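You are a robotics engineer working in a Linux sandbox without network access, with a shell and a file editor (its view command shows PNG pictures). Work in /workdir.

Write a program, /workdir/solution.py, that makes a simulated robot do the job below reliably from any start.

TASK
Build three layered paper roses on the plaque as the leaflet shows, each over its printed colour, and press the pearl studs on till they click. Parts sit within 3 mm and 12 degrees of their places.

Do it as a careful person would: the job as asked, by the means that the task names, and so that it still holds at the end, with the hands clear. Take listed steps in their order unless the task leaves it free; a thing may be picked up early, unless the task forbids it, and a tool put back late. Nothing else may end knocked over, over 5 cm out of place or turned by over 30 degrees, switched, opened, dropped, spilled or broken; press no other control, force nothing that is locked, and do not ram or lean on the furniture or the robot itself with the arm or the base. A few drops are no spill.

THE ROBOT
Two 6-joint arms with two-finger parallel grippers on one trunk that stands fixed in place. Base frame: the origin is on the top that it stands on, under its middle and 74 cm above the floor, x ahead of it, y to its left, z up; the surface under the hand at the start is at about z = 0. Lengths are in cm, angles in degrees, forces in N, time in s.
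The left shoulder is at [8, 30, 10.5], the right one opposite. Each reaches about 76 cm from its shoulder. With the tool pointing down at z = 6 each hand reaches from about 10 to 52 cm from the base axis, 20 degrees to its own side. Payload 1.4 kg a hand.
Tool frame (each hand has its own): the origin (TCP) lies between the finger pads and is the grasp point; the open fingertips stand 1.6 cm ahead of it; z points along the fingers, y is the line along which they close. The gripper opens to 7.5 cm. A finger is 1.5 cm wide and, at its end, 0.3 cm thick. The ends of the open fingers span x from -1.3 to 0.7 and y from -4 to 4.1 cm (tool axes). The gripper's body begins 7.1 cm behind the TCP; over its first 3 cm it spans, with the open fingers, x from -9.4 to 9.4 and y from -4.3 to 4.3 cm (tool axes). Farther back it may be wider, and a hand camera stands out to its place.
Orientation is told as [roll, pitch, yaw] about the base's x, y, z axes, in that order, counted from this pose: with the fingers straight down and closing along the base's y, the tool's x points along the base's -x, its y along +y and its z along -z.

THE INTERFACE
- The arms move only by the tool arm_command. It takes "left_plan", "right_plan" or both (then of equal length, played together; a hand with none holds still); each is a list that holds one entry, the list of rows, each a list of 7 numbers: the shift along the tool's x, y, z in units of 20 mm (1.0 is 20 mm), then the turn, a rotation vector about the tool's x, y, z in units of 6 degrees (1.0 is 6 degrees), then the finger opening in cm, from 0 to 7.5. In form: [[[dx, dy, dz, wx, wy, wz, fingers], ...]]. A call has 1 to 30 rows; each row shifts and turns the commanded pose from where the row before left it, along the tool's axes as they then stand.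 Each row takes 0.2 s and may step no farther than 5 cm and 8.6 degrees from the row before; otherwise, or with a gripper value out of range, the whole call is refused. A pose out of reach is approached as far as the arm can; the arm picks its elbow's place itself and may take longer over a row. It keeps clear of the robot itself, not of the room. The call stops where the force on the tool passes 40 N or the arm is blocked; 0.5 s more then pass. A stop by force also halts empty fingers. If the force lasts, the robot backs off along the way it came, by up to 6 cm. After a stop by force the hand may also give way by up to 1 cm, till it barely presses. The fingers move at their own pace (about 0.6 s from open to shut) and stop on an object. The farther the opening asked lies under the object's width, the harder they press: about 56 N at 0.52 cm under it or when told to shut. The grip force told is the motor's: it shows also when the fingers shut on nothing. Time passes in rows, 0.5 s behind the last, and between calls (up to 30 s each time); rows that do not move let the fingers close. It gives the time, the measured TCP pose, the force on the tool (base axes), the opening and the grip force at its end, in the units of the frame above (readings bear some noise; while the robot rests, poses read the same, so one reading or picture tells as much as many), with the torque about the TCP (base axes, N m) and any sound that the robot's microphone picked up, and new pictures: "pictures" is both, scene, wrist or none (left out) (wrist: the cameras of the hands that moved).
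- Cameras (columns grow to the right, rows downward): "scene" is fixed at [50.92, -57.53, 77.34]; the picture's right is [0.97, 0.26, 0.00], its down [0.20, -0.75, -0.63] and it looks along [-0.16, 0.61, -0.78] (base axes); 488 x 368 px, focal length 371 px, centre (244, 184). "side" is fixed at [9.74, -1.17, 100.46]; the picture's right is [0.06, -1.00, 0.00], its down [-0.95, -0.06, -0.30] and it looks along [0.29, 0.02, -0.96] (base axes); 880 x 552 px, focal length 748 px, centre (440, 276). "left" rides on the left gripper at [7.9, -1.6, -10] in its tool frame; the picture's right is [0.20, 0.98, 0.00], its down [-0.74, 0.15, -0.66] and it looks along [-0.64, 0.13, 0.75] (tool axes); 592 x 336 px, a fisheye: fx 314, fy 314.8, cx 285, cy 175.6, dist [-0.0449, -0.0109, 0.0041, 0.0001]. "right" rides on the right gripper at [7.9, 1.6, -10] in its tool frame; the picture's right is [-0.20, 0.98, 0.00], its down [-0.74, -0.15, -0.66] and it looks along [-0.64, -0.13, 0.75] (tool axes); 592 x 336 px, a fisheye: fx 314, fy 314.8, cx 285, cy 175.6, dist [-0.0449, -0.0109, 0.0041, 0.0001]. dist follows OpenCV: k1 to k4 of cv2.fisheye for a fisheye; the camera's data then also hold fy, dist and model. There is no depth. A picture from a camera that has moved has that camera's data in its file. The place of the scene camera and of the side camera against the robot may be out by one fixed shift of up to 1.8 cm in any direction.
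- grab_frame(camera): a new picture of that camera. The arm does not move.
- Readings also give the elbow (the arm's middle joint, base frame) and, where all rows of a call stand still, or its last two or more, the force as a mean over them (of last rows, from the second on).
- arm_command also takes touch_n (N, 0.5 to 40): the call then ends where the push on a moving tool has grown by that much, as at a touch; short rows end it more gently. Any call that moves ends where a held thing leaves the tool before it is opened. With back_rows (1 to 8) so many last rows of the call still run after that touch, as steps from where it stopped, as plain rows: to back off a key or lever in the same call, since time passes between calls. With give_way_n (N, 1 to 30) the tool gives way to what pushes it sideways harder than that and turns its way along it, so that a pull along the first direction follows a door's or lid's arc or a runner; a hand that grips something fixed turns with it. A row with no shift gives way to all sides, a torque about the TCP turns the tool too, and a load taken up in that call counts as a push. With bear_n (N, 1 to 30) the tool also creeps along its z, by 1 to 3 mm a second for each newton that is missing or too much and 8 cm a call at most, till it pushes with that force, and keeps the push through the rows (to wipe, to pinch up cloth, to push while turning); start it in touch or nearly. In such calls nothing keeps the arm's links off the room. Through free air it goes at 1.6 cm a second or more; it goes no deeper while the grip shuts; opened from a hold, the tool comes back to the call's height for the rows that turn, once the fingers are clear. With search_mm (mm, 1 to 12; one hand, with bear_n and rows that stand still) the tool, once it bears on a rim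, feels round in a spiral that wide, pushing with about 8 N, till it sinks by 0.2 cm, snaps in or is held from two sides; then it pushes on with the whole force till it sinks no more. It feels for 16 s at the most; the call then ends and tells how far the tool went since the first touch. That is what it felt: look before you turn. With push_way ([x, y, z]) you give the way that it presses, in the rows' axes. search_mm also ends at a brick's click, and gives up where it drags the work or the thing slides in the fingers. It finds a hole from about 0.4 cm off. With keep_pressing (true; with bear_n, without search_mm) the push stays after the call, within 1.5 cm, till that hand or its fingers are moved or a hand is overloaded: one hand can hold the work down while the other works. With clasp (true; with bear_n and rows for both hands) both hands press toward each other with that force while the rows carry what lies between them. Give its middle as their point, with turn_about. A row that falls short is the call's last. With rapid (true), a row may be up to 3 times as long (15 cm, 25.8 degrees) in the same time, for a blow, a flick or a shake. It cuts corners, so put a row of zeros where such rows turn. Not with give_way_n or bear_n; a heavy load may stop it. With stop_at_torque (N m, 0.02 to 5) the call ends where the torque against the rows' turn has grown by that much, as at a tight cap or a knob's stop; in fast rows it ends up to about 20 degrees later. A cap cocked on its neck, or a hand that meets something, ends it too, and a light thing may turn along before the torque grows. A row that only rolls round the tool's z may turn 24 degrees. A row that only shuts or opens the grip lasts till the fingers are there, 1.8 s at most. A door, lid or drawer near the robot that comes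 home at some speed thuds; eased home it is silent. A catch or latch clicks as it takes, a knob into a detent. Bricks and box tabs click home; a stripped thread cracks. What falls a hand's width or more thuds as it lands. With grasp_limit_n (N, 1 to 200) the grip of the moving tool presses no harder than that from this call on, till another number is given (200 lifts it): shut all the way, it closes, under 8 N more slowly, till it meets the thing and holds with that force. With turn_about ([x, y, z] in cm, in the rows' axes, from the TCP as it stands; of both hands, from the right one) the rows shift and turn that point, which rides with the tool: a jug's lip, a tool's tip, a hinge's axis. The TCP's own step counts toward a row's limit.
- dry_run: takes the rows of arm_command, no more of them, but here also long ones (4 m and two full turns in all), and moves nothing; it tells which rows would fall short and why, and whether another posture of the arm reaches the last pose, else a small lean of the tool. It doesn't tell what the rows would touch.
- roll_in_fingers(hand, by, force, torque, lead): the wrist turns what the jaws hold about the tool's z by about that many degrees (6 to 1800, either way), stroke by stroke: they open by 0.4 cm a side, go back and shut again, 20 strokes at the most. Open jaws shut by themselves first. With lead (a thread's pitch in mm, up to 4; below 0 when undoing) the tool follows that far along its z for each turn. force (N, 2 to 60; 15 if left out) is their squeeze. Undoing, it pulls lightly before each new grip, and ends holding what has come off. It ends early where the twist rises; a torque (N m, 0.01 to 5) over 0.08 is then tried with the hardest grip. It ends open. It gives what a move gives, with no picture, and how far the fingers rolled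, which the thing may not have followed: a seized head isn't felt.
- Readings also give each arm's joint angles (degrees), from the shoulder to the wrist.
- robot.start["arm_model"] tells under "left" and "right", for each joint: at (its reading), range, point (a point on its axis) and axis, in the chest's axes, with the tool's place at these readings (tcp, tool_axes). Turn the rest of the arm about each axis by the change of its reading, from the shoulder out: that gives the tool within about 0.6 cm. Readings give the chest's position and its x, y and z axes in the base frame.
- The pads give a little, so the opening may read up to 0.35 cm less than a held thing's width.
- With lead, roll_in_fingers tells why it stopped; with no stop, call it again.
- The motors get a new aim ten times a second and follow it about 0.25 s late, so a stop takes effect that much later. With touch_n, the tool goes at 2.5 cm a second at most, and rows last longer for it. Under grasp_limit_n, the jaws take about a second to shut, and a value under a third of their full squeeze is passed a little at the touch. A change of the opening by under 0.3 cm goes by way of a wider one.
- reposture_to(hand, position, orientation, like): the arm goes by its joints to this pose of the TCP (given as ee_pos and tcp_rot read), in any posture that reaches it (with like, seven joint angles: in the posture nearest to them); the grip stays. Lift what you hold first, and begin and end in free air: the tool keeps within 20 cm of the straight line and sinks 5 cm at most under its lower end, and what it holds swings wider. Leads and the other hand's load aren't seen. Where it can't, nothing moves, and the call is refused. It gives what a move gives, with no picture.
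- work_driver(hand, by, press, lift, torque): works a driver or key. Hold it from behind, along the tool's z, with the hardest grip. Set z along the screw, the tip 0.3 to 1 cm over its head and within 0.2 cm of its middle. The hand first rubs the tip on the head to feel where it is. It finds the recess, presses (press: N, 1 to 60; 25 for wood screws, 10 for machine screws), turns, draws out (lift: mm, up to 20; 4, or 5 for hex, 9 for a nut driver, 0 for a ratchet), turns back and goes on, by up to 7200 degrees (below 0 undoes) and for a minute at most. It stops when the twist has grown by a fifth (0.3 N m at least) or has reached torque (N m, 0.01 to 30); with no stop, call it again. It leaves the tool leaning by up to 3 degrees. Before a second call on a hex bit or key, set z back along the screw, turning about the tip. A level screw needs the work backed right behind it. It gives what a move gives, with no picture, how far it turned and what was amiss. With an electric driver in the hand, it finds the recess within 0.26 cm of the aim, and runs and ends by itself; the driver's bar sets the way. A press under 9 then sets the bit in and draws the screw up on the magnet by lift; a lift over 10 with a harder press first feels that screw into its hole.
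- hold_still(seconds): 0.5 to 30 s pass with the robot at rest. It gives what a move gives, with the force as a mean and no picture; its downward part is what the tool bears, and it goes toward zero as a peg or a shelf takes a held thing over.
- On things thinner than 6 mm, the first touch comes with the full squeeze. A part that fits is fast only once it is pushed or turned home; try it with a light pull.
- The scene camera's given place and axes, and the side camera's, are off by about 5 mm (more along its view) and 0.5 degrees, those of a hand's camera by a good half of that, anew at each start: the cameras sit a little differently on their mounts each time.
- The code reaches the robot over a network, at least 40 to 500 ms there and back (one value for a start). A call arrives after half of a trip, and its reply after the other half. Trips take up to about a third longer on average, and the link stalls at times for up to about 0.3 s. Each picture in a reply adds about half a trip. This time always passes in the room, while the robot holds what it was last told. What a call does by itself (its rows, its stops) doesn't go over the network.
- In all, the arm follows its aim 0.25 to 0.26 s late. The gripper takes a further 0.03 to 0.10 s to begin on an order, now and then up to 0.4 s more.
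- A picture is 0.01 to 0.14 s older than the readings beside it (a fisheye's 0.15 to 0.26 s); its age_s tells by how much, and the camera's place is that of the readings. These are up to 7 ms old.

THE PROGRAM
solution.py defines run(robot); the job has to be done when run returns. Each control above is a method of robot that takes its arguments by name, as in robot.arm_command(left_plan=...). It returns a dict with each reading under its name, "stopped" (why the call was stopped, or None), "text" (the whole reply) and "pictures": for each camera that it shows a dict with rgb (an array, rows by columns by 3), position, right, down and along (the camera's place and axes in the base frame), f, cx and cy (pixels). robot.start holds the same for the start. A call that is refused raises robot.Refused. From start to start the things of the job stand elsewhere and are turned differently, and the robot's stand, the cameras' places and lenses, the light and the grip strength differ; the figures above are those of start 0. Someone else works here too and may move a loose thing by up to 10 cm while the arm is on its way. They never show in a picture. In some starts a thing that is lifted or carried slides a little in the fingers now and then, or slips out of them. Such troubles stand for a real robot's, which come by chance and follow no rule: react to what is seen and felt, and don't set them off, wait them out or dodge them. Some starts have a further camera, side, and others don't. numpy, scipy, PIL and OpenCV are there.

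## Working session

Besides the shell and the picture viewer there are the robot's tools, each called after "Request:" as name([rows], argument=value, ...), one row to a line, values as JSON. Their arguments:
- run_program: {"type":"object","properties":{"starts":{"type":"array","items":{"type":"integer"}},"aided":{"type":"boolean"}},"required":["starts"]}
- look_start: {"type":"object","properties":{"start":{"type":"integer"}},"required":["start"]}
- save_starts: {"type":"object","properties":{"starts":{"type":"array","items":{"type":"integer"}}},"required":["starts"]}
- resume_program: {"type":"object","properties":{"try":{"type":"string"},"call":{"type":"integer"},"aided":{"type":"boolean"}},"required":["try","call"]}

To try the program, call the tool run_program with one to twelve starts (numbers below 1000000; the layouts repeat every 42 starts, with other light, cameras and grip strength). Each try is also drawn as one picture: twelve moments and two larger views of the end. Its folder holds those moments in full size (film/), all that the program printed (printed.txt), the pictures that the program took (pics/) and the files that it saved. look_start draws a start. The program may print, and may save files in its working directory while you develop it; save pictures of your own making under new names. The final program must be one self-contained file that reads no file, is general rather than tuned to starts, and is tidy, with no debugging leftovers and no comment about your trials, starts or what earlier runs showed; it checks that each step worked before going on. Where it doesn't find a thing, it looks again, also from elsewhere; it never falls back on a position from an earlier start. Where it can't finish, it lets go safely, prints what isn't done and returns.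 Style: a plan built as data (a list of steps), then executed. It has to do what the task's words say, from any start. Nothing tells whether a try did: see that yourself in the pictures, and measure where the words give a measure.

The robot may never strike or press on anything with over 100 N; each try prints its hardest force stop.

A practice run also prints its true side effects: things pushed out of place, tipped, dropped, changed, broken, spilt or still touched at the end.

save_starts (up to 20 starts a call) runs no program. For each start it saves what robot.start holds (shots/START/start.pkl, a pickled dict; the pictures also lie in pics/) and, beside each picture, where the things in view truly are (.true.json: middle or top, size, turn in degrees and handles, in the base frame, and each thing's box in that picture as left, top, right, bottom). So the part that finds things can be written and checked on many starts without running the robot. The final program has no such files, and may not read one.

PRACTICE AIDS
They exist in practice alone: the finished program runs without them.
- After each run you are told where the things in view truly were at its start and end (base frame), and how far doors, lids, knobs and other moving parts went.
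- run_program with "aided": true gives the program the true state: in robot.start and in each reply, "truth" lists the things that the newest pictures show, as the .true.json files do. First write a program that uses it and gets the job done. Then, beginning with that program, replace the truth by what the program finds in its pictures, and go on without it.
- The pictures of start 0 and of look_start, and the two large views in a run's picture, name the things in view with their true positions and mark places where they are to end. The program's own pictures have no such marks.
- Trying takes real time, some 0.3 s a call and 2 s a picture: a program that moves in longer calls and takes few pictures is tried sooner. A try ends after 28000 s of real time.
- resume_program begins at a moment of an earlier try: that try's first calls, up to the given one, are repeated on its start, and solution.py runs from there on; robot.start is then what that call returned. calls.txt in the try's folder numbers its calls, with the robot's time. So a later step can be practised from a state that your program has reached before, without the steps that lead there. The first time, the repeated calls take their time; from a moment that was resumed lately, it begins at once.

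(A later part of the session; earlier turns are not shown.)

```bash
cd /workdir && cat src/f_room.py src/g_spot.py
```

```text
# ---------------------------------------------------------------- the room

CELL = 0.5
MAP_X, MAP_Y = np.arange(-8, 82, CELL), np.arange(-90, 90, CELL)
MAP = np.dstack([*np.meshgrid(MAP_X, MAP_Y, indexing="ij"), np.zeros((len(MAP_X), len(MAP_Y)))])
STAND_SLOPE, STAND_HEIGHT, STAND_DEPTH = 63 * DEG, 28, 16
TRAVEL_HEIGHT = 6.8
TRAY_HALF, TRAY_FLOOR, TRAY_RIM = np.array([15, 9.5]), 0.4, 1.2
BASE_PLATE_HALF = np.array([3.7, 10])

# Balls (x, y, z, radius) that cover the gripper's body and its camera, in the tool frame.
HAND_BALLS = np.array([(x, y, -9.3, 2.3) for x in (-7.2, -4.2, -1.2) for y in (-2.8, 0, 2.8)]
                      + [(-8.6, y, -7.9, 1.2) for y in (-3.5, -1.2, 1.2, 3.5)]
                      + [(8.2, y, -10.3, 2.8) for y in (-1.8, 1.8)] + [(3.5, 0, -11.5, 2.5), (-4.4, 0, -12.5, 3.6)])


def cells(points):
    rows = np.round((np.asarray(points)[..., :2] - MAP[0, 0, :2]) / CELL).astype(int)
    return tuple(np.moveaxis(np.clip(rows, 0, np.subtract(MAP.shape[:2], 1)), -1, 0))


def is_table(colours):
    balance = (colours[..., 0] - colours[..., 2]) / colours[..., 1].clip(1)
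    return (abs(greenness(colours) - 0.16) < 0.075) & (abs(balance) < 0.1) & (colours[..., 1] > 35)


def is_tray(colours):
    red, green, blue = np.moveaxis(colours, -1, 0)
    return (blue > 1.07 * red) & (blue < 1.45 * red) & (blue > 0.98 * green) & (red < green) & (green < 150)


def rectangle(half, height):
    corners = np.array([(1, 1), (1, -1), (-1, -1), (-1, 1), (1, 1)]) * half
    line = np.concatenate([np.linspace(a, b, int(norm(a - b) / 0.2)) for a, b in zip(corners, corners[1:])])
    return np.c_[line, np.full(len(line), height)]


def outside(frame, half, points):
    """How far points lie outside of a rectangle; below zero within it."""
    return (abs(carry(inverse(frame), points)[..., :2]) - half).max(-1)


def find_trays(mask):
    """The pose of each tray on the map."""
    trays = []
    labels, count = ndimage.label(ndimage.binary_opening(mask, np.ones((5, 5))))
    for label in range(1, count + 1):
        middle, size, angle = cv2.minAreaRect(MAP[labels == label][:, :2].astype(np.float32))
        if min(size) > 15:
            trays.append(pose(turn(Z * (angle + 90 * np.argmax(size)) * DEG), [*middle, 0]))
    return trays


def fit_tray(view, tray):
    """A tray's pose, fitted anew to its outline against the table."""
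    def tray_to_table(colours):
        inside, beyond = beside(colours, -2.5), beside(colours, 3.5)
        return slope(greenness(colours), 1) / 0.012 * (is_table(beyond) & (inside[..., 2] > inside[..., 0]))

    def moved(x):
        return nudged(tray, [x[0], x[1], 0, 0, 0, x[2]])

    lip, step = rectangle(TRAY_HALF, TRAY_RIM - 0.3)[::2], np.zeros(3)
    lip = lip[(TRAY_HALF - abs(lip[:, :2])).max(1) > 1]
    tangents = np.cross(np.round(lip / [*TRAY_HALF, np.inf] * 0.501), Z) @ tray[:3, :3].T
    for reach in (50, 20, 8, 4):
        pixels, normals = edge_normals(view, carry(moved(step), lip), tangents)
        shift, found = view.search(pixels, normals, reach, tray_to_table)
        found &= norm(carry(tray, lip) - view.frame[:3, 3], axis=1) < 34

        def misfit(x):
            return (((view.pixels(carry(moved(x), lip)) - pixels) * normals).sum(1) - shift)[found]

        step, _ = robust_fit(misfit, step, max(1.5, reach / 4), lambda x: x / [1, 1, 0.03])
    return moved(step) if (abs(misfit(step)) < 2).sum() > 25 else tray


def finger_points(opening):
    """Points on both fingers, in the tool frame."""
    points = [np.linspace(solid[k], solid[k + 4], 5) for solid in FINGER_SOLIDS for k in range(4)]
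    points = np.concatenate(points + [[(0.05, 0, FINGERTIP), (0.05, 0.27, FINGERTIP)]]) + Y * opening / 2
    return np.r_[points, points * [1, -1, 1]]


def drawn_in(joints, share):
    """These joints with the arm drawn some way toward a high, compact posture."""
    return np.r_[joints[0], joints[1:4] + share * (np.radians([5, 88, 80]) - joints[1:4]), joints[4:]]


def most_unlike(choices, count, trait=np.asarray):
    """The first of these choices and those whose trait differs most from it and each other."""
    chosen = choices[:1]
    while len(chosen) < min(count, len(choices)):
        chosen.append(max(choices, key=lambda one: min(norm(trait(one) - trait(other)) for other in chosen)))
    return chosen


class Room:
    """The table top, the leaflet stands at its back and the wall, as seen from above."""

    def __init__(self, views, bases, plaque):
        table, tray, seen = np.zeros((3, *MAP.shape[:2]))
        for view in views:
            pixels = view.pixels(MAP + Z * 0.6)
            colours = view.sample(pixels, cv2.blur(view.rgb, (3, 3)))
            shown = view.shows(pixels) * (view.frame[2, 3] / norm(MAP - view.frame[:3, 3], axis=2)) ** 4
            table, tray, seen = table + shown * is_table(colours), tray + shown * is_tray(colours), seen + shown
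        labels, _ = ndimage.label(ndimage.binary_opening(ndimage.binary_closing(table + tray > 0), iterations=3))
        self.top = ndimage.binary_fill_holes(labels == np.bincount(labels[labels > 0]).argmax())
        self.plaque, self.trays = plaque, find_trays(self.top & (tray > 0.5 * seen))
        known = [outside(*box, MAP) < 1 for box in self.boxes()]
        self.cluttered = ndimage.binary_opening((table < 0.3 * seen) & ~np.any(known, 0), np.ones((12, 12)))
        back = np.where(self.top, MAP[..., 0], 0).max(0)
        back = ndimage.grey_closing(back, 24)
        self.foot = np.percentile(back[back > 30], 15)
        self.wall = max(self.foot + STAND_DEPTH, np.percentile(back, 90) - 1)
        self.beside_stand = (ndimage.distance_transform_edt(back > self.foot + 4) - 1) * CELL
        self.bases = bases

    def boxes(self):
        return [(self.plaque, PLAQUE_HALF)] + [(tray, TRAY_HALF) for tray in self.trays]

    def floor(self, place):
        """The height of what a thing at this place lies on."""
        if outside(self.plaque, PLAQUE_HALF, place) < 0:
            return PLAQUE_TOP
        return TRAY_FLOOR if any(outside(tray, TRAY_HALF, place) < -0.25 for tray in self.trays) else 0.0

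    def from_edges(self, places):
        """How far places are from the nearest edge of a tray or of the plaque."""
        return np.min([abs(outside(*box, places)) for box in self.boxes()], axis=0)

    def edges(self):
        """Points on the low things that stand on the table."""
        rims = [carry(tray, rectangle(TRAY_HALF - inset, TRAY_RIM)) for tray in self.trays for inset in (0.1, 0.4)]
        others = MAP[self.cluttered & ~ndimage.binary_erosion(self.cluttered)] + Z * 2
        plates = [rectangle(BASE_PLATE_HALF, 0.8) + [*base, 0] for base in self.bases]
        pins = carry(self.plaque, [(*pin, PIN_HEIGHT) for pin in PINS.values()])
        return np.concatenate([*rims, *plates, others, pins, carry(self.plaque, rectangle(PLAQUE_HALF, 0))])

    def gaps(self, points):
        """How far each point is from the stands, the wall and the robot's posts."""
        x, z = points[:, 0], points[:, 2]
        front = (self.foot - x) * np.sin(STAND_SLOPE) + z * np.cos(STAND_SLOPE)
        stand = np.maximum.reduce([front, self.beside_stand[cells(points)[1]], z - STAND_HEIGHT])
        mast = norm(points[:, :2], axis=1) - np.interp(z, (4, 10), (4.7, 2.4))
        posts = [norm(points[:, :2] - base, axis=1) - 3.8 for base in self.bases]
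        return np.minimum.reduce([stand, self.wall - x, mast, *posts])

    def on_robot(self, place):
        """Whether a place lies on the mast's foot or on an arm's base plate."""
        return norm(place[:2]) < 6.5 or any((abs(place[:2] - base) < BASE_PLATE_HALF + 0.7).all() for base in self.bases)

    def toward_robot(self, place):
        """The direction from a place to the nearest of the robot's posts."""
        return np.r_[unit(min((post - place[:2] for post in [np.zeros(2), *self.bases]), key=norm)), 0]

    def clearance(self, arm, joints, opening=WIDE_OPEN):
        """How far the arm and its load are from anything tall, and its hand's body from the table."""
        places, wrist, ideal = arm.linkage.chain(joints + joint_errors(joints, arm.error))
        tool = arm.tool_at(joints)
        links = carry(inverse(ideal), np.r_[carry(wrist, [X * 0, X * 4.5]), np.linspace(places[2], places[1], 4)[:3]])
        middles, radii = carry(tool, np.r_[HAND_BALLS[:, :3], links]), np.r_[HAND_BALLS[:, 3], 3.6, 3.6, 4.5, 4, 4]
        fingers = carry(tool, np.r_[finger_points(opening), arm.load_points()])
        return min((np.minimum(self.gaps(middles), middles[:, 2]) - radii).min(), self.gaps(fingers).min() + 1)

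    def routes(self, arm, goal):
        """Lists of joint goals that lead there, those that keep the fingers high and the arm well clear first."""
        def risk(goals):
            legs = zip([arm.joints] + goals, goals)
            path = np.concatenate([np.linspace(a, b, 2 + int(norm((a - b)[:5]) / (2 * DEG) + abs(a - b)[5] * 6))
                                   for a, b in legs])
            tips = np.array([carry(arm.tool_at(joints), fingers)[:, 2].min() for joints in path])
            free = np.array([self.clearance(arm, joints, arm.opening) for joints in path])
            too_low = min(tips[0], tips[-1], TRAVEL_HEIGHT) - 0.4 - tips.min()
            too_near = min(free[0], free[-1], 3) - 0.4 - free.min()
            return 100 * max(too_low, too_near, 0) + (np.maximum(4.5 - free, 0) ** 2).sum() + len(path) / 20

        fingers = finger_points(arm.opening)
        routes = [[goal]] + [[drawn_in(arm.joints, share), drawn_in(goal, share), goal] for share in (0.25, 0.6, 1)]
        risks = [risk(goals) for goals in routes]
        return [routes[k] for k in np.argsort(risks) if risks[k] < min(risks) + 120]

    def vantages(self, arm, point, distances):
        """Joints that show this point ahead of the fingers, from the first distance that has any; steepest first."""
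        bearing = np.arctan2(*(point[:2] - arm.linkage.base)[::-1])
        sight, found = unit(np.array([0, -0.25, 1])), []
        for angles in itertools.product((5, -10, -25, -40), (-30, 0, 30), (-100, -60, 0, 60, 100)):
            turned = turn(Z * bearing) @ Rotation.from_euler("YXZ", angles, degrees=True).as_matrix() @ TOOL_DOWN
            tool = pose(turned, point - turned @ carry(arm.mount, sight * distances[0]))
            joints = arm.solve(tool)
            high = carry(tool, finger_points(WIDE_OPEN))[:, 2].min() > TRAVEL_HEIGHT + 1.4
            if joints is not None and high and self.clearance(arm, joints) > 4:
                found.append((((tool @ arm.mount)[:3, :3] @ sight)[2], joints))
        if not found and distances[1:]:
            return self.vantages(arm, point, distances[1:])
        return [joints for _, joints in sorted(found, key=lambda entry: entry[0])]


# ---------------------------------------------------------------- finding loose parts

KINDS = {"green": ["leaf"], "pearl": ["stud"], **{colour: ["large", "medium", "small"] for colour in PINS}}


class Part:
    """A loose part as it was last seen; worth tells how good that look was."""

    def __init__(self, kind, tint, frame, worth):
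        self.kind, self.tint, self.frame, self.worth = kind, tint, frame, worth
        self.shape, self.spread = SHAPES[kind], np.zeros((6, 6))

    @property
    def place(self):
        return self.frame[:3, 3]

    def refit(self, view, play, reaches=(10, 6, 3, 2)):
        """The part with its pose fitted to this view, having moved by about play; None where it doesn't fit."""
        seen, spread, share = fit_part(view, self.kind, self.tint, inverse(view.frame) @ self.frame,
                                       self.spread + play, reaches)
        fitted = Part(self.kind, self.tint, view.frame @ seen, self.worth)
        fitted.spread = spread
        return fitted if share > 0.5 else None


def silhouette(view, shape, frame):
    pixels = np.clip(view.pixels(carry(frame, shape.corners)), -500, 1000)
    return shape.draw(np.zeros_like(view.free), pixels)


def centroid(mask):
    moments = cv2.moments(mask, True)
    return np.array([moments["m10"], moments["m01"]]) / max(moments["m00"], 1)


def overlay(view, mask, shape, frame):
    """Slides a shape over its floor till it covers the mask; gives how well it does, and its pose."""
    level, goal = carry(frame, Z * shape.height / 2)[2], centroid(mask)
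    drawn = silhouette(view, shape, frame) & view.free
    for _ in range(2):
        if drawn.any():
            frame = pose(at=view.on_level(goal, level) - view.on_level(centroid(drawn), level)) @ frame
            drawn = silhouette(view, shape, frame) & view.free
    return cv2.countNonZero(drawn & mask) / cv2.countNonZero(drawn | mask), frame


def surroundings(view, place, radius):
    """The share of a ring around this place that shows table, tray or plaque."""
    pixels = view.pixels(ring(radius, 0, 36) + place)[None]
    colours = view.sample(pixels)
    ground = is_table(colours) | is_tray(colours)
    if view.plaque is not None:
        ground |= outside(view.plaque, PLAQUE_HALF, view.on_level(pixels, PLAQUE_TOP)) < 1
    return (ground & view.shows(pixels)).sum() / max(view.shows(pixels).sum(), 12)


def recognise(view, room, patch, tint):
    """The part that this patch of one tint shows, or None."""
    middle = view.on_level(patch.mean(0), 1.0)
    distance = norm(middle - view.frame[:3, 3])
    if distance > 58 or view.frame[2, 3] < 0.3 * distance or room.on_robot(middle):
        return None
    mask = np.zeros_like(view.free)
    mask[patch[:, 1], patch[:, 0]] = 1
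    floor, fits = room.floor(middle), []
    for kind in KINDS[tint]:
        shape = SHAPES[kind]
        frames = [pose(turn(Z * angle), [*middle[:2], floor]) for angle in np.arange(0, shape.period, 12 * DEG)]
        if 0.3 < len(patch) / max(cv2.countNonZero(silhouette(view, shape, frames[0])), 1) < 2.2:
            fits += [(*overlay(view, mask, shape, frame), kind) for frame in frames]
    overlap, frame, kind = max(fits, key=lambda fit: fit[0], default=(0, None, None))
    if overlap < (0.4 if tint == "pearl" else 0.55):
        return None
    shown = view.shows(view.pixels(carry(frame, SHAPES[kind].corners))).mean()
    around = surroundings(view, carry(frame, Z * 0.6), SHAPES[kind].radius + 0.9)
    if shown < 0.5 or around < 0.45:
        return None
    part = Part(kind, tint, frame, overlap * shown ** 2 * np.sqrt(around / max(distance, 20)))
    return measure(view, room, part) if distance < 28 else part


def measure(view, room, part):
    """The part's exact pose from a close view. It lies flat on its floor unless it clearly leans."""
    floor, on_edge = room.floor(part.place), room.from_edges(part.place) < part.shape.radius + 0.8
    height = 0.08 + 0.01 * max(0, norm(part.place[:2] - view.arm.linkage.base) - 42)
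    tilt = {"stud": 0.01, "leaf": 0.08 if on_edge else 0.015}.get(part.kind, 0.15 if on_edge else 0.04)
    part.frame = levelled(part.frame, floor)
    fitted = part.refit(view, scatter([0.5, 0.5, height], tilt, 0.3 if part.shape.lobes else 0.001), (8, 6, 4, 3, 2))
    if fitted and lean(fitted.frame) > 3.5 * DEG:
        part.frame = pose(fitted.frame, [*fitted.place[:2], floor + HUB_RADIUS * lean(fitted.frame)])
        return part.refit(view, scatter([0.5, 0.5, height], tilt, 0.1))
    return fitted


def without_roses(view, built, tint):
    """A copy of a view in which what belongs on the plaque and has this tint is hidden."""
    view = copy.copy(view)
    if view.plaque is not None:
        hidden = np.zeros_like(view.free)
        for colour, kinds in built.items():
            if colour == tint:
                hidden |= silhouette(view, PRINT, view.plaque @ seat("leaf", colour))
            for kind in kinds:
                if tint_of(kind, colour) == tint:
                    hidden |= silhouette(view, SHAPES[kind], view.plaque @ seat(kind, colour))
        view.free = view.free & 1 - cv2.dilate(hidden, np.ones((9, 9)))
        if tint == "pearl":
            box = np.r_[rectangle(PLAQUE_HALF, 0), rectangle(PLAQUE_HALF, -PLAQUE_TOP)]
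            view.hide(carry(inverse(view.frame) @ view.plaque, box))
    return view


def spot_parts(view, room, built):
    """All loose parts in this view."""
    views = {tint: without_roses(view, built, tint) for tint in KINDS}
    parts = [recognise(views[tint], room, patch, tint) for tint in KINDS for patch in patches(views[tint], tint)]
    return [part for part in parts if part]


def plainly_in(view, part):
    """Whether this view has to show the part, if it is still there."""
    near = norm(part.place - view.frame[:3, 3]) < min(36, 1.5 * view.frame[2, 3])
    return near and view.shows(view.pixels(carry(part.frame, part.shape.corners))).all()


def merge(known, found):
    """The known parts and those just found; of two sightings of the same part, the better one."""
    for part in found:
        same = [old for old in known if old.tint == part.tint
                and norm(old.place - part.place) < max(old.shape.radius, part.shape.radius, 2)]
        if all(part.worth > 0.9 * old.worth for old in same):
            known = [old for old in known if old not in same] + [part]
    return known
```

```bash
cd /workdir && cat src/c_parts.py src/h_grasp.py; cat show2.py x_collect.py devlog.py dev.py
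```

```text
# ---------------------------------------------------------------- the parts

# Hue, hue spread and least saturation of each paper colour.
TINTS = {"pink": (338, 24, 0.2), "yellow": (44, 17, 0.36), "purple": (270, 24, 0.2), "green": (112, 30, 0.25)}
HUB_RADIUS, HUB_HEIGHT, HOLE_RADIUS = 0.75, 0.45, 0.16


def tinted(colours, tint):
    """Which of these colours are the paper of this tint."""
    hue, strength, value = np.moveaxis(cv2.cvtColor(colours.astype(np.float32), cv2.COLOR_RGB2HSV), -1, 0)
    if tint == "pearl":
        warm = colours[..., 0] > 0.96 * colours[..., 2]
        return warm & (abs(greenness(colours) - 0.022) < 0.062) & (strength < 0.18) & (value > 45)
    middle, spread, least = TINTS[tint]
    return (abs(wrap(hue - middle, 360)) < spread) & (strength > least) & (strength * value > 11)


def greenness(colours):
    return 1 - (colours[..., 0] + colours[..., 2] + 2) / (2 * colours[..., 1] + 2)


def saturation(colours):
    return 1 - colours.min(-1) / np.maximum(colours.max(-1), 1)


def ring(radius, height, count=24):
    angles = np.linspace(0, 2 * np.pi, count, endpoint=False)
    return np.c_[radius * np.cos(angles), radius * np.sin(angles), np.full(count, height)]


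class Shape:
    """A part's outline as convex pieces. Its frame lies under the hub, with x along one lobe."""

    def __init__(self, lobes, edge):
        self.lobes, self.edge = lobes, np.array(edge)
        self.radius, self.height = self.edge[:, 0].max(), self.edge[:, -1].max()
        self.period = 2 * np.pi / (lobes or 36)
        if lobes:
            lobe = np.r_[self.edge, self.edge[:0:-1] * [1, -1, 1]]
            pieces = [lobe @ turn(Z * 2 * np.pi * k / lobes) for k in range(lobes)] + [ring(HUB_RADIUS, HUB_HEIGHT)]
        else:
            pieces = [np.concatenate([ring(*level) for level in edge])]
        self.corners = np.concatenate(pieces)
        self.pieces = np.split(np.arange(len(self.corners)), np.cumsum([len(piece) for piece in pieces])[:-1])

    def hulls(self, pixels):
        return [piece[cv2.convexHull(pixels[piece].astype(np.float32), returnPoints=False)[:, 0]]
                for piece in self.pieces]

    def draw(self, canvas, pixels):
        for hull in self.hulls(pixels):
            cv2.fillConvexPoly(canvas, np.round(pixels[hull] * 8).astype(np.int32), 1, shift=3)
        return canvas

    def outline(self, pixels):
        """Points on the silhouette, as weights of the corners, with their outward normals."""
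        weights, normals, picks = [], [], np.eye(len(pixels))
        for hull in self.hulls(pixels):
            following = np.roll(hull, -1)
            sides = pixels[following] - pixels[hull]
            run = np.r_[0, np.cumsum(norm(sides, axis=1))]
            share, side = np.modf(np.interp(np.arange(0, run[-1] - 0.1, 2), run, np.arange(len(run))))
            side = side.astype(int)
            weights += list(picks[hull[side]] * (1 - share[:, None]) + picks[following[side]] * share[:, None])
            normals += list(unit(sides[side, ::-1] * [1, -1]))
        weights, normals = np.reshape(weights, (-1, len(pixels))), np.reshape(normals, (-1, 2))
        corner = pixels.min(0) - 5
        covered = self.draw(np.zeros((2 * np.ptp(pixels, axis=0)[::-1] + 20).astype(int), np.uint8),
                            2 * (pixels - corner))
        outer = np.ones(len(weights), bool)
        for distance in (1.2, 2.5):
            probe = np.round(2 * (weights @ pixels + distance * normals - corner)).astype(int)
            outer &= covered[probe[:, 1], probe[:, 0]] == 0
        return weights[outer], normals[outer]


# Half the edge of one lobe from its tip inward; for the stud, radius and height along its side.
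SHAPES = {
    "leaf": Shape(2, [(3.63, 0, 0.73), (3.3, 0.4, 0.67), (2.94, 0.74, 0.62), (2.55, 1.02, 0.57), (2.16, 1.19, 0.53),
                      (1.73, 1.24, 0.48), (1.29, 1.12, 0.46), (0.86, 0.82, 0.44), (0.48, 0.36, 0.45)]),
    "large": Shape(5, [(2.83, 0, 1.63), (2.79, 0.46, 1.62), (2.72, 0.88, 1.54), (2.55, 1.29, 1.37), (2.25, 1.5, 1.14),
                       (1.89, 1.5, 0.92), (1.46, 1.32, 0.74), (1.0, 0.85, 0.59), (0.55, 0.4, 0.44)]),
    "medium": Shape(5, [(2.17, 0, 1.53), (2.14, 0.35, 1.51), (2.09, 0.67, 1.44), (1.98, 0.99, 1.28),
                        (1.75, 1.15, 1.05), (1.43, 1.18, 0.79), (0.83, 0.8, 0.48), (0.4, 0.5, 0.4)]),
    "small": Shape(5, [(1.56, 0, 1.24), (1.55, 0.23, 1.23), (1.52, 0.45, 1.17), (1.45, 0.66, 1.05),
                       (1.3, 0.8, 0.87), (1.08, 0.83, 0.66), (0.68, 0.64, 0.44), (0.4, 0.5, 0.4)]),
    "stud": Shape(0, [(0.5, 0), (0.7, 0.25), (0.7, 1.03), (0.57, 1.25), (0.32, 1.47)]),
}


def find_hole(view, frame):
    """The pixel of the hole's middle in a part at this pose in the camera frame, or None."""
    steps = np.linspace(-0.45, 0.45, 37)
    spots = np.dstack([*np.meshgrid(steps, steps), np.full((37, 37), HUB_HEIGHT)])
    pixels = view.lens.pixels(carry(frame, spots))
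    if not view.shows(pixels).all():
        return None
    colours, disc = view.sample(pixels), norm(spots[..., :2], axis=2) < 0.45
    paper = np.median(colours[disc], axis=0)
    chroma = paper - paper.mean()
    gone = np.clip(1 - colours @ chroma / max(chroma @ chroma, 1), 0, 1) * disc
    labels, count = ndimage.label(gone > 0.5)
    if not count:
        return None
    hole = labels == np.bincount(labels[labels > 0]).argmax()
    size = np.sqrt(hole.sum() / np.pi) * (steps[1] - steps[0]) / HOLE_RADIUS
    middle = spots[hole].mean(0)
    if not 0.65 < size < 1.3 or norm(spots[hole] - middle, axis=1).max() > 1.35 * size * HOLE_RADIUS:
        return None
    return view.lens.pixels(carry(frame, middle))


def hole_shift(view, frame):
    """How far the plainest spot on the hub of a part (camera frame) lies from where its hole should be."""
    steps = np.linspace(-0.9, 0.9, 37)
    spots = np.dstack([*np.meshgrid(steps, steps), np.full((37, 37), HUB_HEIGHT)])
    colours, radius = view.sample(view.lens.pixels(carry(frame, spots))), norm(spots[..., :2], axis=2)
    odd = norm(colours - ndimage.median_filter(colours, (15, 15, 1)), axis=2) / colours.mean()
    spot = ndimage.gaussian_filter(np.sqrt(odd), 2) - ndimage.gaussian_filter(np.sqrt(odd), 5)
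    return radius.flat[np.argmax(spot * (radius < 0.65) * (1 - radius / 2))]


def rim_support(view, shape, frame):
    """How well a picture's edges follow the rim of a part (camera frame), and its turn from that pose."""
    light = np.log(cv2.GaussianBlur(view.rgb, (0, 0), 0.8) + 10)
    slopes = [np.gradient(light, axis=axis) for axis in (1, 0)]
    shifts = np.array(list(itertools.product(np.arange(-3, 3.1, 0.75), repeat=2)))
    scores = []
    for angle in np.arange(-shape.period / 2, shape.period / 2, 2 * DEG) if shape.lobes else [0]:
        pixels = view.lens.pixels(carry(frame @ pose(turn(Z * angle)), shape.corners))
        weights, normals = shape.outline(pixels)
        shown = view.shows(weights @ pixels)
        grid = (weights @ pixels)[shown, None] + shifts
        across = sum(view.sample(grid, image) * normals[shown, k, None, None] for k, image in enumerate(slopes))
        scores.append((np.tanh(norm(across, axis=2) / 0.06).sum(0).max() / max(shown.sum(), len(shown) / 2), angle))
    return max(scores)


def match_outline(view, shape, tint, frame, reach):
    """Corner weights, found pixels and normals of the silhouette, and how many of its points are in view."""
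    def paper_to_other(colours):
        inside, outside = beside(colours, -2), beside(colours, 2)
        if tint != "pearl":
            return norm(slope(colours), axis=2) / 2.5 * (tinted(inside, tint) & ~tinted(outside, tint))
        change = norm(slope(colours / colours.mean(2, keepdims=True).clip(1), 1), axis=2) / 0.012
        grey = (saturation(inside) < 0.45) & (saturation(outside) > saturation(inside) - 0.06)
        return np.hypot(change, slope(colours.mean(2)) / 5) * grey

    pixels = view.lens.pixels(carry(frame, shape.corners))
    weights, normals = shape.outline(np.clip(pixels, -200, 800))
    shift, found = view.search(weights @ pixels, normals, reach, paper_to_other)
    edges = weights @ pixels + normals * shift[:, None]
    return weights[found], edges[found], normals[found], view.shows(weights @ pixels).sum()


def fit_part(view, kind, tint, expected, spread, reaches):
    """Fits a part's pose in the camera frame to its silhouette and its hole.

    spread is the covariance of a step from the expected pose. A seventh unknown lets the silhouette swell, as
    blur makes it. Gives the pose, its new spread and the share of the visible outline that was found.
    """
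    shape, step = SHAPES[kind], np.zeros(7)
    stiffness = np.linalg.inv(np.linalg.cholesky(block_diag(spread, 0.5 ** 2)))
    for reach in reaches:
        weights, edges, normals, visible = match_outline(view, shape, tint, nudged(expected, step), reach)
        points = weights @ shape.corners
        hole = find_hole(view, nudged(expected, step)) if shape.lobes and reach < 4 else None
        if hole is not None:
            points, edges = np.r_[points, [Z * HUB_HEIGHT] * 16], np.r_[edges, [hole] * 16]
            normals = np.r_[normals, np.tile(np.eye(2), (8, 1))]
        outer = np.arange(len(points)) < len(weights)

        def misfit(x):
            return ((view.lens.pixels(carry(nudged(expected, x), points)) - edges) * normals).sum(1) + x[6] * outer

        step, information = robust_fit(misfit, step, max(0.7, reach / 4), lambda x: stiffness @ x, 3)
    share = (abs(misfit(step)[outer]) < 1).sum() / max(visible, 12)
    return nudged(expected, step), np.linalg.inv(information)[:6, :6], share


def patches(view, tint, least=20):
    """The pixels of each connected patch of this tint."""
    mask = tinted(cv2.GaussianBlur(view.rgb, (0, 0), 0.9), tint).astype(np.uint8) & view.free
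    count, labels, stats, _ = cv2.connectedComponentsWithStats(cv2.morphologyEx(mask, cv2.MORPH_OPEN, np.ones((3, 3))))
    return [np.argwhere(labels == k)[:, ::-1] for k in range(1, count) if least <= stats[k, 4] < 30000]


# ---------------------------------------------------------------- choosing a grasp

# Where a part is held: the height on it, how far below that the fingertips end, its width there, the opening
# to come with, the force, and the step between the directions from which it can be held.
Grip = namedtuple("Grip", "height depth width opening force step")
GRIPS = {"leaf": Grip(0.25, 0.15, 1.5, 2.9, 10, 20), "large": Grip(1.55, 0.65, 5.6, 7.2, 4, 18),
         "medium": Grip(1.45, 0.65, 4.3, 5.9, 4, 18), "small": Grip(1.2, 0.44, 3.1, 4.6, 4, 18),
         "stud": Grip(0.85, 0.08, 1.4, 2.9, 25, 20)}
# The hand's tilts and their cost. Below zero it reaches farther, above zero nearer to the robot.
FINE_TILTS = {0: 0, 10: 0.2, -10: 1, -20: 3}
TILTS = {**FINE_TILTS, 22: 1.5, 32: 2.5, -28: 5, -36: 8, -42: 12}
# A leaf pair's width between fingers that come so many degrees askew of its waist.
LEAF_WIDTHS = {0: 1.5, 20: 2.9, 40: 4.5, 60: 5.9}
DETOUR, SLIDING = 3, 8  # the costs of setting a part down to take it anew, and of sliding it to a better place

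# A way to take a part, or with shift to slide it. hold is the tool's pose in the part's frame.
Grasp = namedtuple("Grasp", "cost arm part grip hold joints direct shift", defaults=(False, None))


def skew(kind, around):
    return abs(wrap(around, 180)) if kind == "leaf" else 0


def grip_for(kind, around):
    width = LEAF_WIDTHS[skew(kind, around)]
    return GRIPS[kind]._replace(width=width, opening=width + 1.5, force=3) if skew(kind, around) else GRIPS[kind]


def hold(kind, tilt, around):
    """The tool's pose in the frame of a part that it holds. A steep hand goes deeper, but not into the floor."""
    grip, steep = GRIPS[kind], tilt not in FINE_TILTS
    turned = turn(Z * around * DEG) @ turn(Y * tilt * DEG) @ TOOL_DOWN
    aside = np.clip(tilt / 60, -0.3, 0.3) * (steep or kind == "stud")
    tool = pose(turned, Z * grip.height) @ pose(at=[aside, 0, grip.depth + 0.2 * steep - FINGERTIP])
    return raised(tool, max(0, -carry(tool, finger_points(0))[:, 2].min()))


def hand_room(tool, things):
    """How far the hand's body stays from these points."""
    apart = norm(carry(tool, HAND_BALLS[:, :3])[:, None] - things, axis=2)
    return (apart - HAND_BALLS[:, 3:]).min(initial=9)


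def finger_room(tool, grip, things, floor):
    """How far the fingers stay from the tops of these points and, roughly, from the floor."""
    fingers = carry(tool, np.concatenate([finger_points(width) for width in np.linspace(grip.width, grip.opening, 3)]))
    apart = fingers[fingers[:, 2] < 6, None] - things[norm(things - tool[:3, 3], axis=1) < 9]
    apart[..., 2] = np.maximum(apart[..., 2], 0)
    return min(norm(apart, axis=2).min(initial=1), fingers[:, 2].min() - floor + 0.85)


def effort(room, arm, tool, opening, spare=4 * DEG):
    """How awkward a pose is for an arm; infinite where it can't or mustn't take it."""
    joints = arm.solve(raised(tool, 1), spare)
    if joints is None:
        return np.inf
    free = room.clearance(arm, joints, opening) - 0.6
    if free < 0.5:
        return np.inf
    cramped = max(0, -joints[1] / DEG - 10) / 8 + max(0, 44 - joints[2] / DEG) / 5
    return max(0, 3 - free) + cramped + joints[4] ** 2 * 2 + joints[5] ** 2 / 4


def stances(room, arm, kind, frame, fine=False):
    """The effort of each way (tilt, around) in which an arm can hold a part at this pose."""
    ways = itertools.product(FINE_TILTS if fine else TILTS, range(0, 360, GRIPS[kind].step))
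    efforts = {(tilt, around): effort(room, arm, frame @ hold(kind, tilt, around), grip_for(kind, around).opening)
               for tilt, around in ways if skew(kind, around) in ([0] if fine else LEAF_WIDTHS)}
    return {way: cost for way, cost in efforts.items() if cost < np.inf}


def grasps(room, arms, part, things, at_pin):
    """All ways to pick a part up, by pin. at_pin holds the arms' stances there; a direct grasp serves there too."""
    things = things[norm(things - part.place, axis=1) < 20]
    period = 360 // part.shape.lobes if part.shape.lobes else GRIPS[part.kind].step
    found = {pin: [] for pin in at_pin}
    for arm in arms:
        far = norm(part.place[:2] - arm.linkage.base) > 50
        doubtful = part.kind == "stud" and (far or room.from_edges(part.place) < 1.3)
        for (tilt, around), cost in stances(room, arm, part.kind, part.frame).items():
            grip, holding = grip_for(part.kind, around), hold(part.kind, tilt, around)
            tool = part.frame @ holding
            free = finger_room(tool, grip, things, room.floor(part.place))
            if free < 0.12 or hand_room(tool, things) < 0.3:
                continue
            cost += 30 * max(0, 0.85 - free) ** 2 + TILTS[tilt] / 2 + skew(part.kind, around) / 12
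            for pin, ways in at_pin.items():
                onward = [(there + TILTS[way[0]], taker is arm and way[0] == tilt and (way[1] - around) % period == 0)
< truncated lines 278-294 >
... reach = min(norm(place[:2] - base) for base in room.bases)
        tight = 2 * min(free(shift), 2) + 0.8 * min(room.gaps(place[None])[0], 10)
        return 0.2 * norm(shift) + 0.5 * max(0, reach - 48) - tight

    nearest = KDTree(things[things[:, 2] > part.place[2] - 0.3, :2])
    outline, least = carry(part.frame, part.shape.corners), 0.5
    shifts = [shift for length in (2.5, 5, 7.5) for shift in ring(length, 0, 24)
              if nearest.query(np.linspace(part.place, part.place + shift, 20)[:, :2])[0].min() > 1.1
              and all(free(step) > min(free(0) - 0.15, least) for step in np.linspace(0, shift, 20))]
    return sorted(shifts, key=cost)[:4]


def slides(room, arms, part, things):
    """Ways to slide a part to more room, with the shut fingertips on its hub."""
    grip, fingers, found = GRIPS[part.kind]._replace(width=0, opening=0), finger_points(0), []
    shifts = sliding_ways(room, part, things) if part.shape.lobes else []
    things = things[norm(things - part.place, axis=1) < 25]
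    for angles in itertools.product((0, 20, -20, 35, -35), (0, 20, -20, 38, -38), range(0, 360, 30)):
        turned = pose(Rotation.from_euler("yxz", angles, degrees=True).as_matrix() @ TOOL_DOWN)
        lowest = min(carry(turned, fingers), key=lambda point: point[2])
        tool = pose(turned, part.place + Z * (HUB_HEIGHT - lowest[2]) - (lowest + carry(turned, TIP)) * [0.5, 0.5, 0])
        for arm in arms:
            first = effort(room, arm, tool, 0)
            for rank, shift in enumerate(shifts if first < np.inf else []):
                end = pose(at=shift) @ tool
                cost = SLIDING + first + effort(room, arm, end, 0) / 2 + norm(angles[:2]) / 25 + rank / 2
                if cost < np.inf and all(min(hand_room(at, things), finger_room(at, grip, things, -1)) > 0.5
                                         for at in (tool, end)):
                    found.append(Grasp(cost, arm, part, grip, inverse(part.frame) @ tool, arm.solve(raised(tool, 1)),
                                       shift=shift))
                    break
    return found


def free_spots(room, parts, arms, goal):
    """Places to set a part down on, those handiest for these arms and the way to the goal first."""
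    spots = MAP[::4, ::4].reshape(-1, 3)
    open_ground = ndimage.distance_transform_edt(room.top & ~room.cluttered)[::4, ::4].ravel() * CELL
    free = [open_ground, room.from_edges(spots), outside(room.plaque, PLAQUE_HALF, spots), room.gaps(spots) - 5]
    free += [norm(spots - part.place, axis=1) - part.shape.radius for part in parts]
    free = np.min(free, axis=0)
    cost = np.max([abs(norm(spots[:, :2] - arm.linkage.base, axis=1) - 31) for arm in arms], axis=0)
    cost = np.maximum(cost, 5) - 3 * np.minimum(free, 6) + norm(spots - goal, axis=1) / 12
    return [spots[k] + Z * room.floor(spots[k]) for k in np.argsort(cost) if free[k] > 3.8][:120]
from dev import *
# show2.py RUN:n,n RUN:n ... : frames (first at or after n) with the room's edges drawn
T=[]
for arg in sys.argv[1:]:
    r,ns=arg.split(':');ns=list(map(int,ns.split(',')));A,V,LOG=replay('runs/'+r,lambda n:any(m<=n<m+8 for m in ns))
    room=Room.__new__(Room);room.__dict__=[l['room'] for l in LOG if 'room' in l][0]
    for m in ns:
        v=[v for v in V if v.n>=m][0];room.trays=[fit_tray(v,*t) for t in room.trays];print([2*t[1] for t in room.trays]);E=room.edges();E=E[carry(inverse(v.frame),E)[:,2]>3]
        pts=[(v.pixels(E[::2]),(0,0,255))]
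        for k,t,G in v.log.get('fits',[]):
            px=v.lens.pixels(carry(G,SHAPES[k].corners));pts.append(((SHAPES[k].outline(px)[0]@px)[::2],(255,0,0)))
        im=crop(v.rgb.clip(0,255),0,0,592,336,1,.8,0,pts);cv2.putText(im,r[4:]+' %d'%v.n,(3,14),0,.5,(0,0,255));T.append(im)
mont(T,3,'tmp/m.png')
# development only: build the lower layers, then drop the other parts about the plaque and take views of them
def _views(b,arm,kind,tint,near):
    T=[x for x in arm.reply['truth'] if kind in x['name'] and 'block' not in x['name'] and (kind in('leaf','stud') or tint in x['name'])]
    if not T: return
    x=min(T,key=lambda x:norm(np.array(x['centre'][:2])-near[:2]));p=np.array(x['centre'])
    for j in most_unlike(b.room.vantages(arm,p,(25,30,36)),4,lambda j:(arm.tool_at(j)@arm.mount)[:3,3]):
        b.go(arm,j,opening=0,grasp_limit_n=200);v=arm.look();v.log['sample']=(kind,tint,x,copy.deepcopy(b.built),b.room.plaque)
    print(kind[:2]+tint[:2],x['tilt'],end='; ')
def _drop(b,kind,colour):
    rng=np.random.default_rng(len(LOG));b.last_seen,b.failed=b.room.plaque[:3,3],[]
    for _ in range(3):
        g=b.fetch(kind,colour)
        if g.arm.load: break
    else: return
    arm=g.arm;own=rng.random()<.3
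    p=carry(b.room.plaque,[*PINS[colour],0])+np.r_[rng.normal(size=2)*(.9 if own else 4),0]
    tool=pose(b.room.plaque@pose(turn(Z*0)),p)
    for ang in sorted(range(-180,180,20),key=lambda a:effort(b.room,arm,pose(turn(Z*a*DEG),p+4*Z)@inverse(arm.held),3))[:1]:
        b.go(arm,arm.approach(pose(turn(rng.normal(size=3)*.25*[1,1,0])@turn(Z*ang*DEG),p+5.5*Z)@inverse(arm.held),45*DEG))
    arm.load=None;arm.command([],opening=7.5,rest=8);arm.look();arm.command([],rest=2)
    _views(b,arm,kind,tint_of(kind,colour),p)
def _tipped(b):
    for l in LOG:
        for x in l['r'].get('truth',[]):
            if 'stud' in x['name'] and x['tilt']>30:
                arm=b.look_at(np.array(x['centre']),b.arms).arm;arm.command([],rest=2);return _views(b,arm,'stud','pearl',np.array(x['centre']))
def _plan(b):
    K=list(SHAPES);n=[2,3,0,3,2][int(abs(b.room.plaque[1,3])*1.7)%5];print('built',n)
    for i,k in enumerate(K):
        for c in PINS:
            try: b.mount(k,c) if i<n else _drop(b,k,c)
            except (Trouble,Hopeless) as e:
                print(k,c,e)
                try: b.back_off(c)
                except Trouble: pass
def _nosearch(s,*a): raise Hopeless('no search')
Scout.search=_nosearch
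PLAN=[PLAN[0],(_tipped,()),(_plan,())]


import pickle as _pk, time as _tm, traceback as _tb
np.set_printoptions(precision=2,suppress=True,linewidth=200,floatmode='fixed',sign=' ')
LOG=[];_F=open('trace.txt','w');_S=[]
def tr(*a): print('#%d'%len(LOG),*a,file=_F,flush=True)
def six(F): return np.r_[F[:3,3],turn_vector(F)/DEG]
class Tap:
    def __init__(s,robot):
        s._r=robot;s.start=robot.start;s.Refused=robot.Refused
    def __getattr__(s,n):
        f=getattr(s._r,n)
        def g(**k):
            r=f(**k);LOG.append(dict(call=n,kw=k,r=r))
            if n!='grab_frame':
                ex=[l[:200] for l in r['text'].split('\n') if not l.startswith(('left_','right_','chest','clock','pictures','every row')) and 'joints allow' not in l and l.strip()]
                ex=[l for l in ex if not l.startswith('stops so far')]
                if ex: tr('     ',n,ex)
            return r
        return g
def wrapm(C,name,after=None,before=None):
    f=getattr(C,name)
    def g(s,*a,**k):
        if before: before(s,*a)
        try: r=f(s,*a,**k)
        except (Trouble,Hopeless) as e:
            if not hasattr(e,'seen'): e.seen=1;tr('  !!',name,e)
            raise
        if after: after(s,r,*a)
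        return r
    g.__name__=name;setattr(C,name,g)
def _snap(s,v): v.log=LOG[-1];v.n=len(LOG);v.log.update(arm=s.name,joints=s.joints,width=s.width)
wrapm(Arm,'snap',_snap)
wrapm(Arm,'develop',lambda s,v,_:v.log.update(frame=v.frame,mount=s.mount,balance=s.balance,error=s.error.copy()))
_fp=fit_part;_Q=[0]
def fit_part(v,k,t,e,sp,re):
    r=_fp(v,k,t,e,sp,re);v.log.setdefault('fits',[]).append((k,t,r[0]));v.log.setdefault('fitargs',[]).append((k,t,e,sp,re,r[2]));_Q[0]=round(r[2],2);return r
_fq=find_plaque
def find_plaque(v,*a):
    r=_fq(v,*a);v.log['plaqueargs']=a
    if r: v.log['plaque']=r[0];v.log['psd']=np.sqrt(np.diag(r[1])[:3])
    return r
_rs=rim_support
def rim_support(v,sh,F):
    r=_rs(v,sh,F);tr('    rim %.2f %d'%(r[0],round(r[1]/DEG)));return r
def _tl(): return [l for l in LOG if l['call']=='grab_frame'][-1]
def _true(kind,colour):
    T=_tl()['r'].get('truth',[]);P=[pose(turn(Z*x['yaw']*DEG),[*x['centre'][:2],PLAQUE_TOP]) for x in T if 'plaque' in x['name']]
    if not P: return None
    S=P[0]@seat(kind,colour);C=[(carry(inverse(S),x['centre'])-Z*x['size'][2]/2,x['tilt'],round(wrap(x['yaw']*DEG-heading(S),SHAPES[kind].period)/DEG)) for x in T if kind in x['name'] and (kind in('leaf','stud') or colour in x['name'])]
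    return min(C,key=lambda c:norm(c[0]),default=None)
def _conf(s,r,arm,kind,colour):
    t=_true(kind,colour);tr('  => ',r,t);_tl()['confirm']=(kind,colour,t)
    _S.append('%s%s%s'%(kind[:2],colour[:2],'' if t is None else '%+d'%t[2]+('' if norm(t[0])<.3 and t[1]<8 else '(BAD)')))
if 'Builder' in globals():
    wrapm(Scout,'survey',lambda s,r:(tr('plaque',s.room.plaque[:2,3],round(heading(s.room.plaque)/DEG),'foot',s.room.foot,'trays',len(s.room.trays),' '.join('%s-%s(%.0f,%.0f)%.2f'%(p.kind[:2],p.tint[:2],*p.place[:2],p.worth) for p in s.parts)),LOG[-1].update(room=dict(s.room.__dict__))))
    wrapm(Scout,'search',before=lambda s,*a:tr('  search',*a))
    wrapm(Scout,'refind_plaque',lambda s,r,*a:tr('  refound',s.room.plaque[:2,3],round(heading(s.room.plaque)/DEG)))
    wrapm(Scout,'track_plaque');wrapm(Scout,'travel');wrapm(Arm,'move')
    wrapm(Builder,'mount',before=lambda s,*a:tr('MOUNT',*a))
    wrapm(Builder,'choose',lambda s,g,*a:g and tr('  choose %s cost %.1f tilt %.0f spin %.0f direct %d'%(g.arm.name,g.cost,np.arcsin(g.hold[2,0])/DEG,g.joints[5]/DEG,g.direct),g.grip.width,g.part.place,'' if g.shift is None else g.shift,'lean %.0f'%(lean(g.part.frame)/DEG)))
    wrapm(Builder,'straighten',before=lambda s,*a:tr('  STRAIGHTEN',*a));wrapm(Builder,'slide',before=lambda s,*a:tr('  SLIDE'));wrapm(Builder,'pick_up');wrapm(Arm,'creep',lambda s,r,p,g,m,*a:len(a)==3 and tr('    down',g-carry(s.tool,p),round(s.joints[2]/DEG)))
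    wrapm(Builder,'watch_load',lambda s,v,arm,*a:(v.log.update(held=(arm.load.kind,arm.load.tint,arm.held)),tr('    held',arm.held[:3,3],'lean %.0f'%(lean(arm.tool@arm.held)/DEG),'z %.2f'%(arm.tool@arm.held)[2,3],_Q[0],arm.width)))
    wrapm(Builder,'sight_pin',lambda s,r,arm,c:tr('      tip',r,'sd',_tl()['psd'],'true',(_true(arm.load.kind,c) or [0])[0]-Z*(PIN_HEIGHT-seat(arm.load.kind,c)[2,3]),arm.reply[arm.name+'_force']))
    wrapm(Builder,'set_down',lambda s,r,*a:tr('  set down',s.parts[-1].place))
    wrapm(Builder,'bring_over_pin',lambda s,r,arm,c:tr('  over',np.round(arm.joints/DEG).astype(int)))
    wrapm(Builder,'thread');wrapm(Builder,'press',lambda s,r,arm,*a:tr('  pressed',arm.reply[arm.name+'_force']));wrapm(Builder,'confirm',_conf)
    PLAN=[(getattr(Builder,f.__name__),d) for f,d in PLAN]
def _end():
    seen={};P=None
    for l in LOG:
        T=l['r'].get('truth',[])
        for x in T:
            if 'plaque' in x['name']: P=pose(turn(Z*x['yaw']*DEG),[*x['centre'][:2],PLAQUE_TOP])
        for x in T if any('plaque' in x['name'] for x in T) else []:
            for k in SHAPES:
                for c in PINS:
                    S=P@seat(k,c)
                    if k in x['name'] and (k in('leaf','stud') or c in x['name']):
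                        d=carry(inverse(S),x['centre'])-Z*x['size'][2]/2
                        if norm(d)<1.5: seen[k,c]=norm(d),round(wrap(x['yaw']*DEG-heading(S),SHAPES[k].period)/DEG)*(k!='stud')
    return len(seen),['%s %s %.2f %d'%(*k,*v) for k,v in seen.items() if v[0]>.22 or abs(v[1])>3]
_run=run
def run(robot):
    t=_tm.process_time()
    try: _run(Tap(robot))
    finally:
        try: print('END',_end())
        except Exception as e: print(repr(e))
        _pk.dump((LOG,robot.start),open('log.pkl','wb'));print('cpu %.0f pics %d'%(_tm.process_time()-t,sum('frame' in l for l in LOG)))
import glob,pickle,json,sys,os,time
for f in sorted(glob.glob('src/*.py')): exec(compile(open(f).read(),f,'exec'))
from mont import mont
np.set_printoptions(precision=3,suppress=True,linewidth=200)
def looks(d):
    LOG,s=pickle.load(open(d+'/log.pkl','rb'))
    L=[l for l in LOG if 'look' in l]
    for l in L: l['pic']=l['look']['pictures'][l['arm']]
    return L,s
def readpose(r,n): return pose(Rotation.from_euler('xyz',r[n+'_tcp_rot'],degrees=True).as_matrix()@TOOL_DOWN,r[n+'_ee_pos'])
def crop(rgb,x0,y0,x1,y1,s,gamma=1,grid=0,pts=()):
    im=(255*(rgb[y0:y1,x0:x1,::-1]/255.)**gamma).astype(np.uint8)
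    im=cv2.resize(im,None,fx=s,fy=s,interpolation=cv2.INTER_CUBIC)
    if grid:
        for x in range(-(-x0//grid)*grid,x1,grid):
            for y in range(-(-y0//grid)*grid,y1,grid):
                cv2.drawMarker(im,(int((x-x0+.5)*s),int((y-y0+.5)*s)),(0,0,255),0,5)
                cv2.putText(im,str(y),(0,int((y-y0+.5)*s)),0,.35,(255,0,0))
            cv2.putText(im,str(x),(int((x-x0+.5)*s)-10,10),0,.35,(255,0,0))
    for P,col in pts:
        for p in np.reshape(P,(-1,2)):
            if np.isfinite(p).all() and abs(p).max()<3000: cv2.circle(im,(int(((p[0]-x0+.5)*s-.5)*16),int(((p[1]-y0+.5)*s-.5)*16)),16 if s>1.5 else 8,col,-1,cv2.LINE_AA,4)
    return im
class Rb: pass
def replay(d,want=None):
    """views of a run, with the final mount, balance and calibration"""
    LOG,s=pickle.load(open(d+'/log.pkl','rb'));rb=Rb();rb.start=s;A={n:Arm(rb,n) for n in ('left','right')};V=[]
    A['left'].partner,A['right'].partner=A['right'],A['left']
    for l in LOG:
        if 'frame' in l: a=A[l['arm']];a.mount,a.balance,a.error=l['mount'],l['balance'],l['error'] if len(l['error'])>20 else np.r_[l['error'][6:9],np.zeros(9),l['error'][:6],np.zeros(5)]
    for i,l in enumerate(LOG):
        if 'left_ee_pos' in l['r']: last=l['r']
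        if 'joints' in l and (want is None or want(i+1)):
            a=A[l['arm']];a.partner.note(last);v=View(l['r']['pictures'][a.name]);v.joints,v.width,v.partner_joints=l['joints'],l['width'],a.partner.joints;a.develop(v);v.log=l;v.arm=a;v.n=i+1;v.truth=l['r'].get('truth',[]);V.append(v)
    return A,V,LOG
def plaque_of(V):
    for v in V[12:]+V:
        f=find_plaque(v,spot_plaque(v,dict.fromkeys(PINS,0)),PINS,scatter(2,.07,.1),(12,8,4,2))
        if f: P=v.frame@f[0];return pose(turn(Z*heading(P)),[*P[:2,3],PLAQUE_TOP])
def kt(name):
    k=[k for k in SHAPES if k in name]
    if not k or 'block' in name: return None,None
    k=k[0];return k,{'leaf':'green','stud':'pearl'}.get(k) or name.split()[1]
def tile(v,k,t,F,size=220,zoom=.6):
    px=v.lens.pixels(carry(F,SHAPES[k].corners));c=(px.min(0)+px.max(0))/2;s=int(np.ptp(px,axis=0).max()*zoom)+4;c=np.round(c)
    im=cv2.resize(cv2.getRectSubPix(np.clip(255*(v.rgb/255)**.7,0,255).astype(np.uint8)[...,::-1].copy(),(2*s+1,2*s+1),tuple(c)),(size,size),interpolation=cv2.INTER_CUBIC)
    w,n=SHAPES[k].outline(px);_,e,_,_=match_outline(v,SHAPES[k],t,F,2)
    h=find_hole(v,F) if k!='stud' else None
    for P,col in ((w@px,(255,0,0)),(e,(0,0,255)),(v.lens.pixels(carry(F,[Z*HUB_HEIGHT])),(255,255,0)),([] if h is None else [h],(0,0,255))):
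        for p in P: cv2.circle(im,tuple(int(x) for x in ((p-c+s+.5)*size/(2*s+1)-.5)*16),10,col,-1,cv2.LINE_AA,4)
    return im
```

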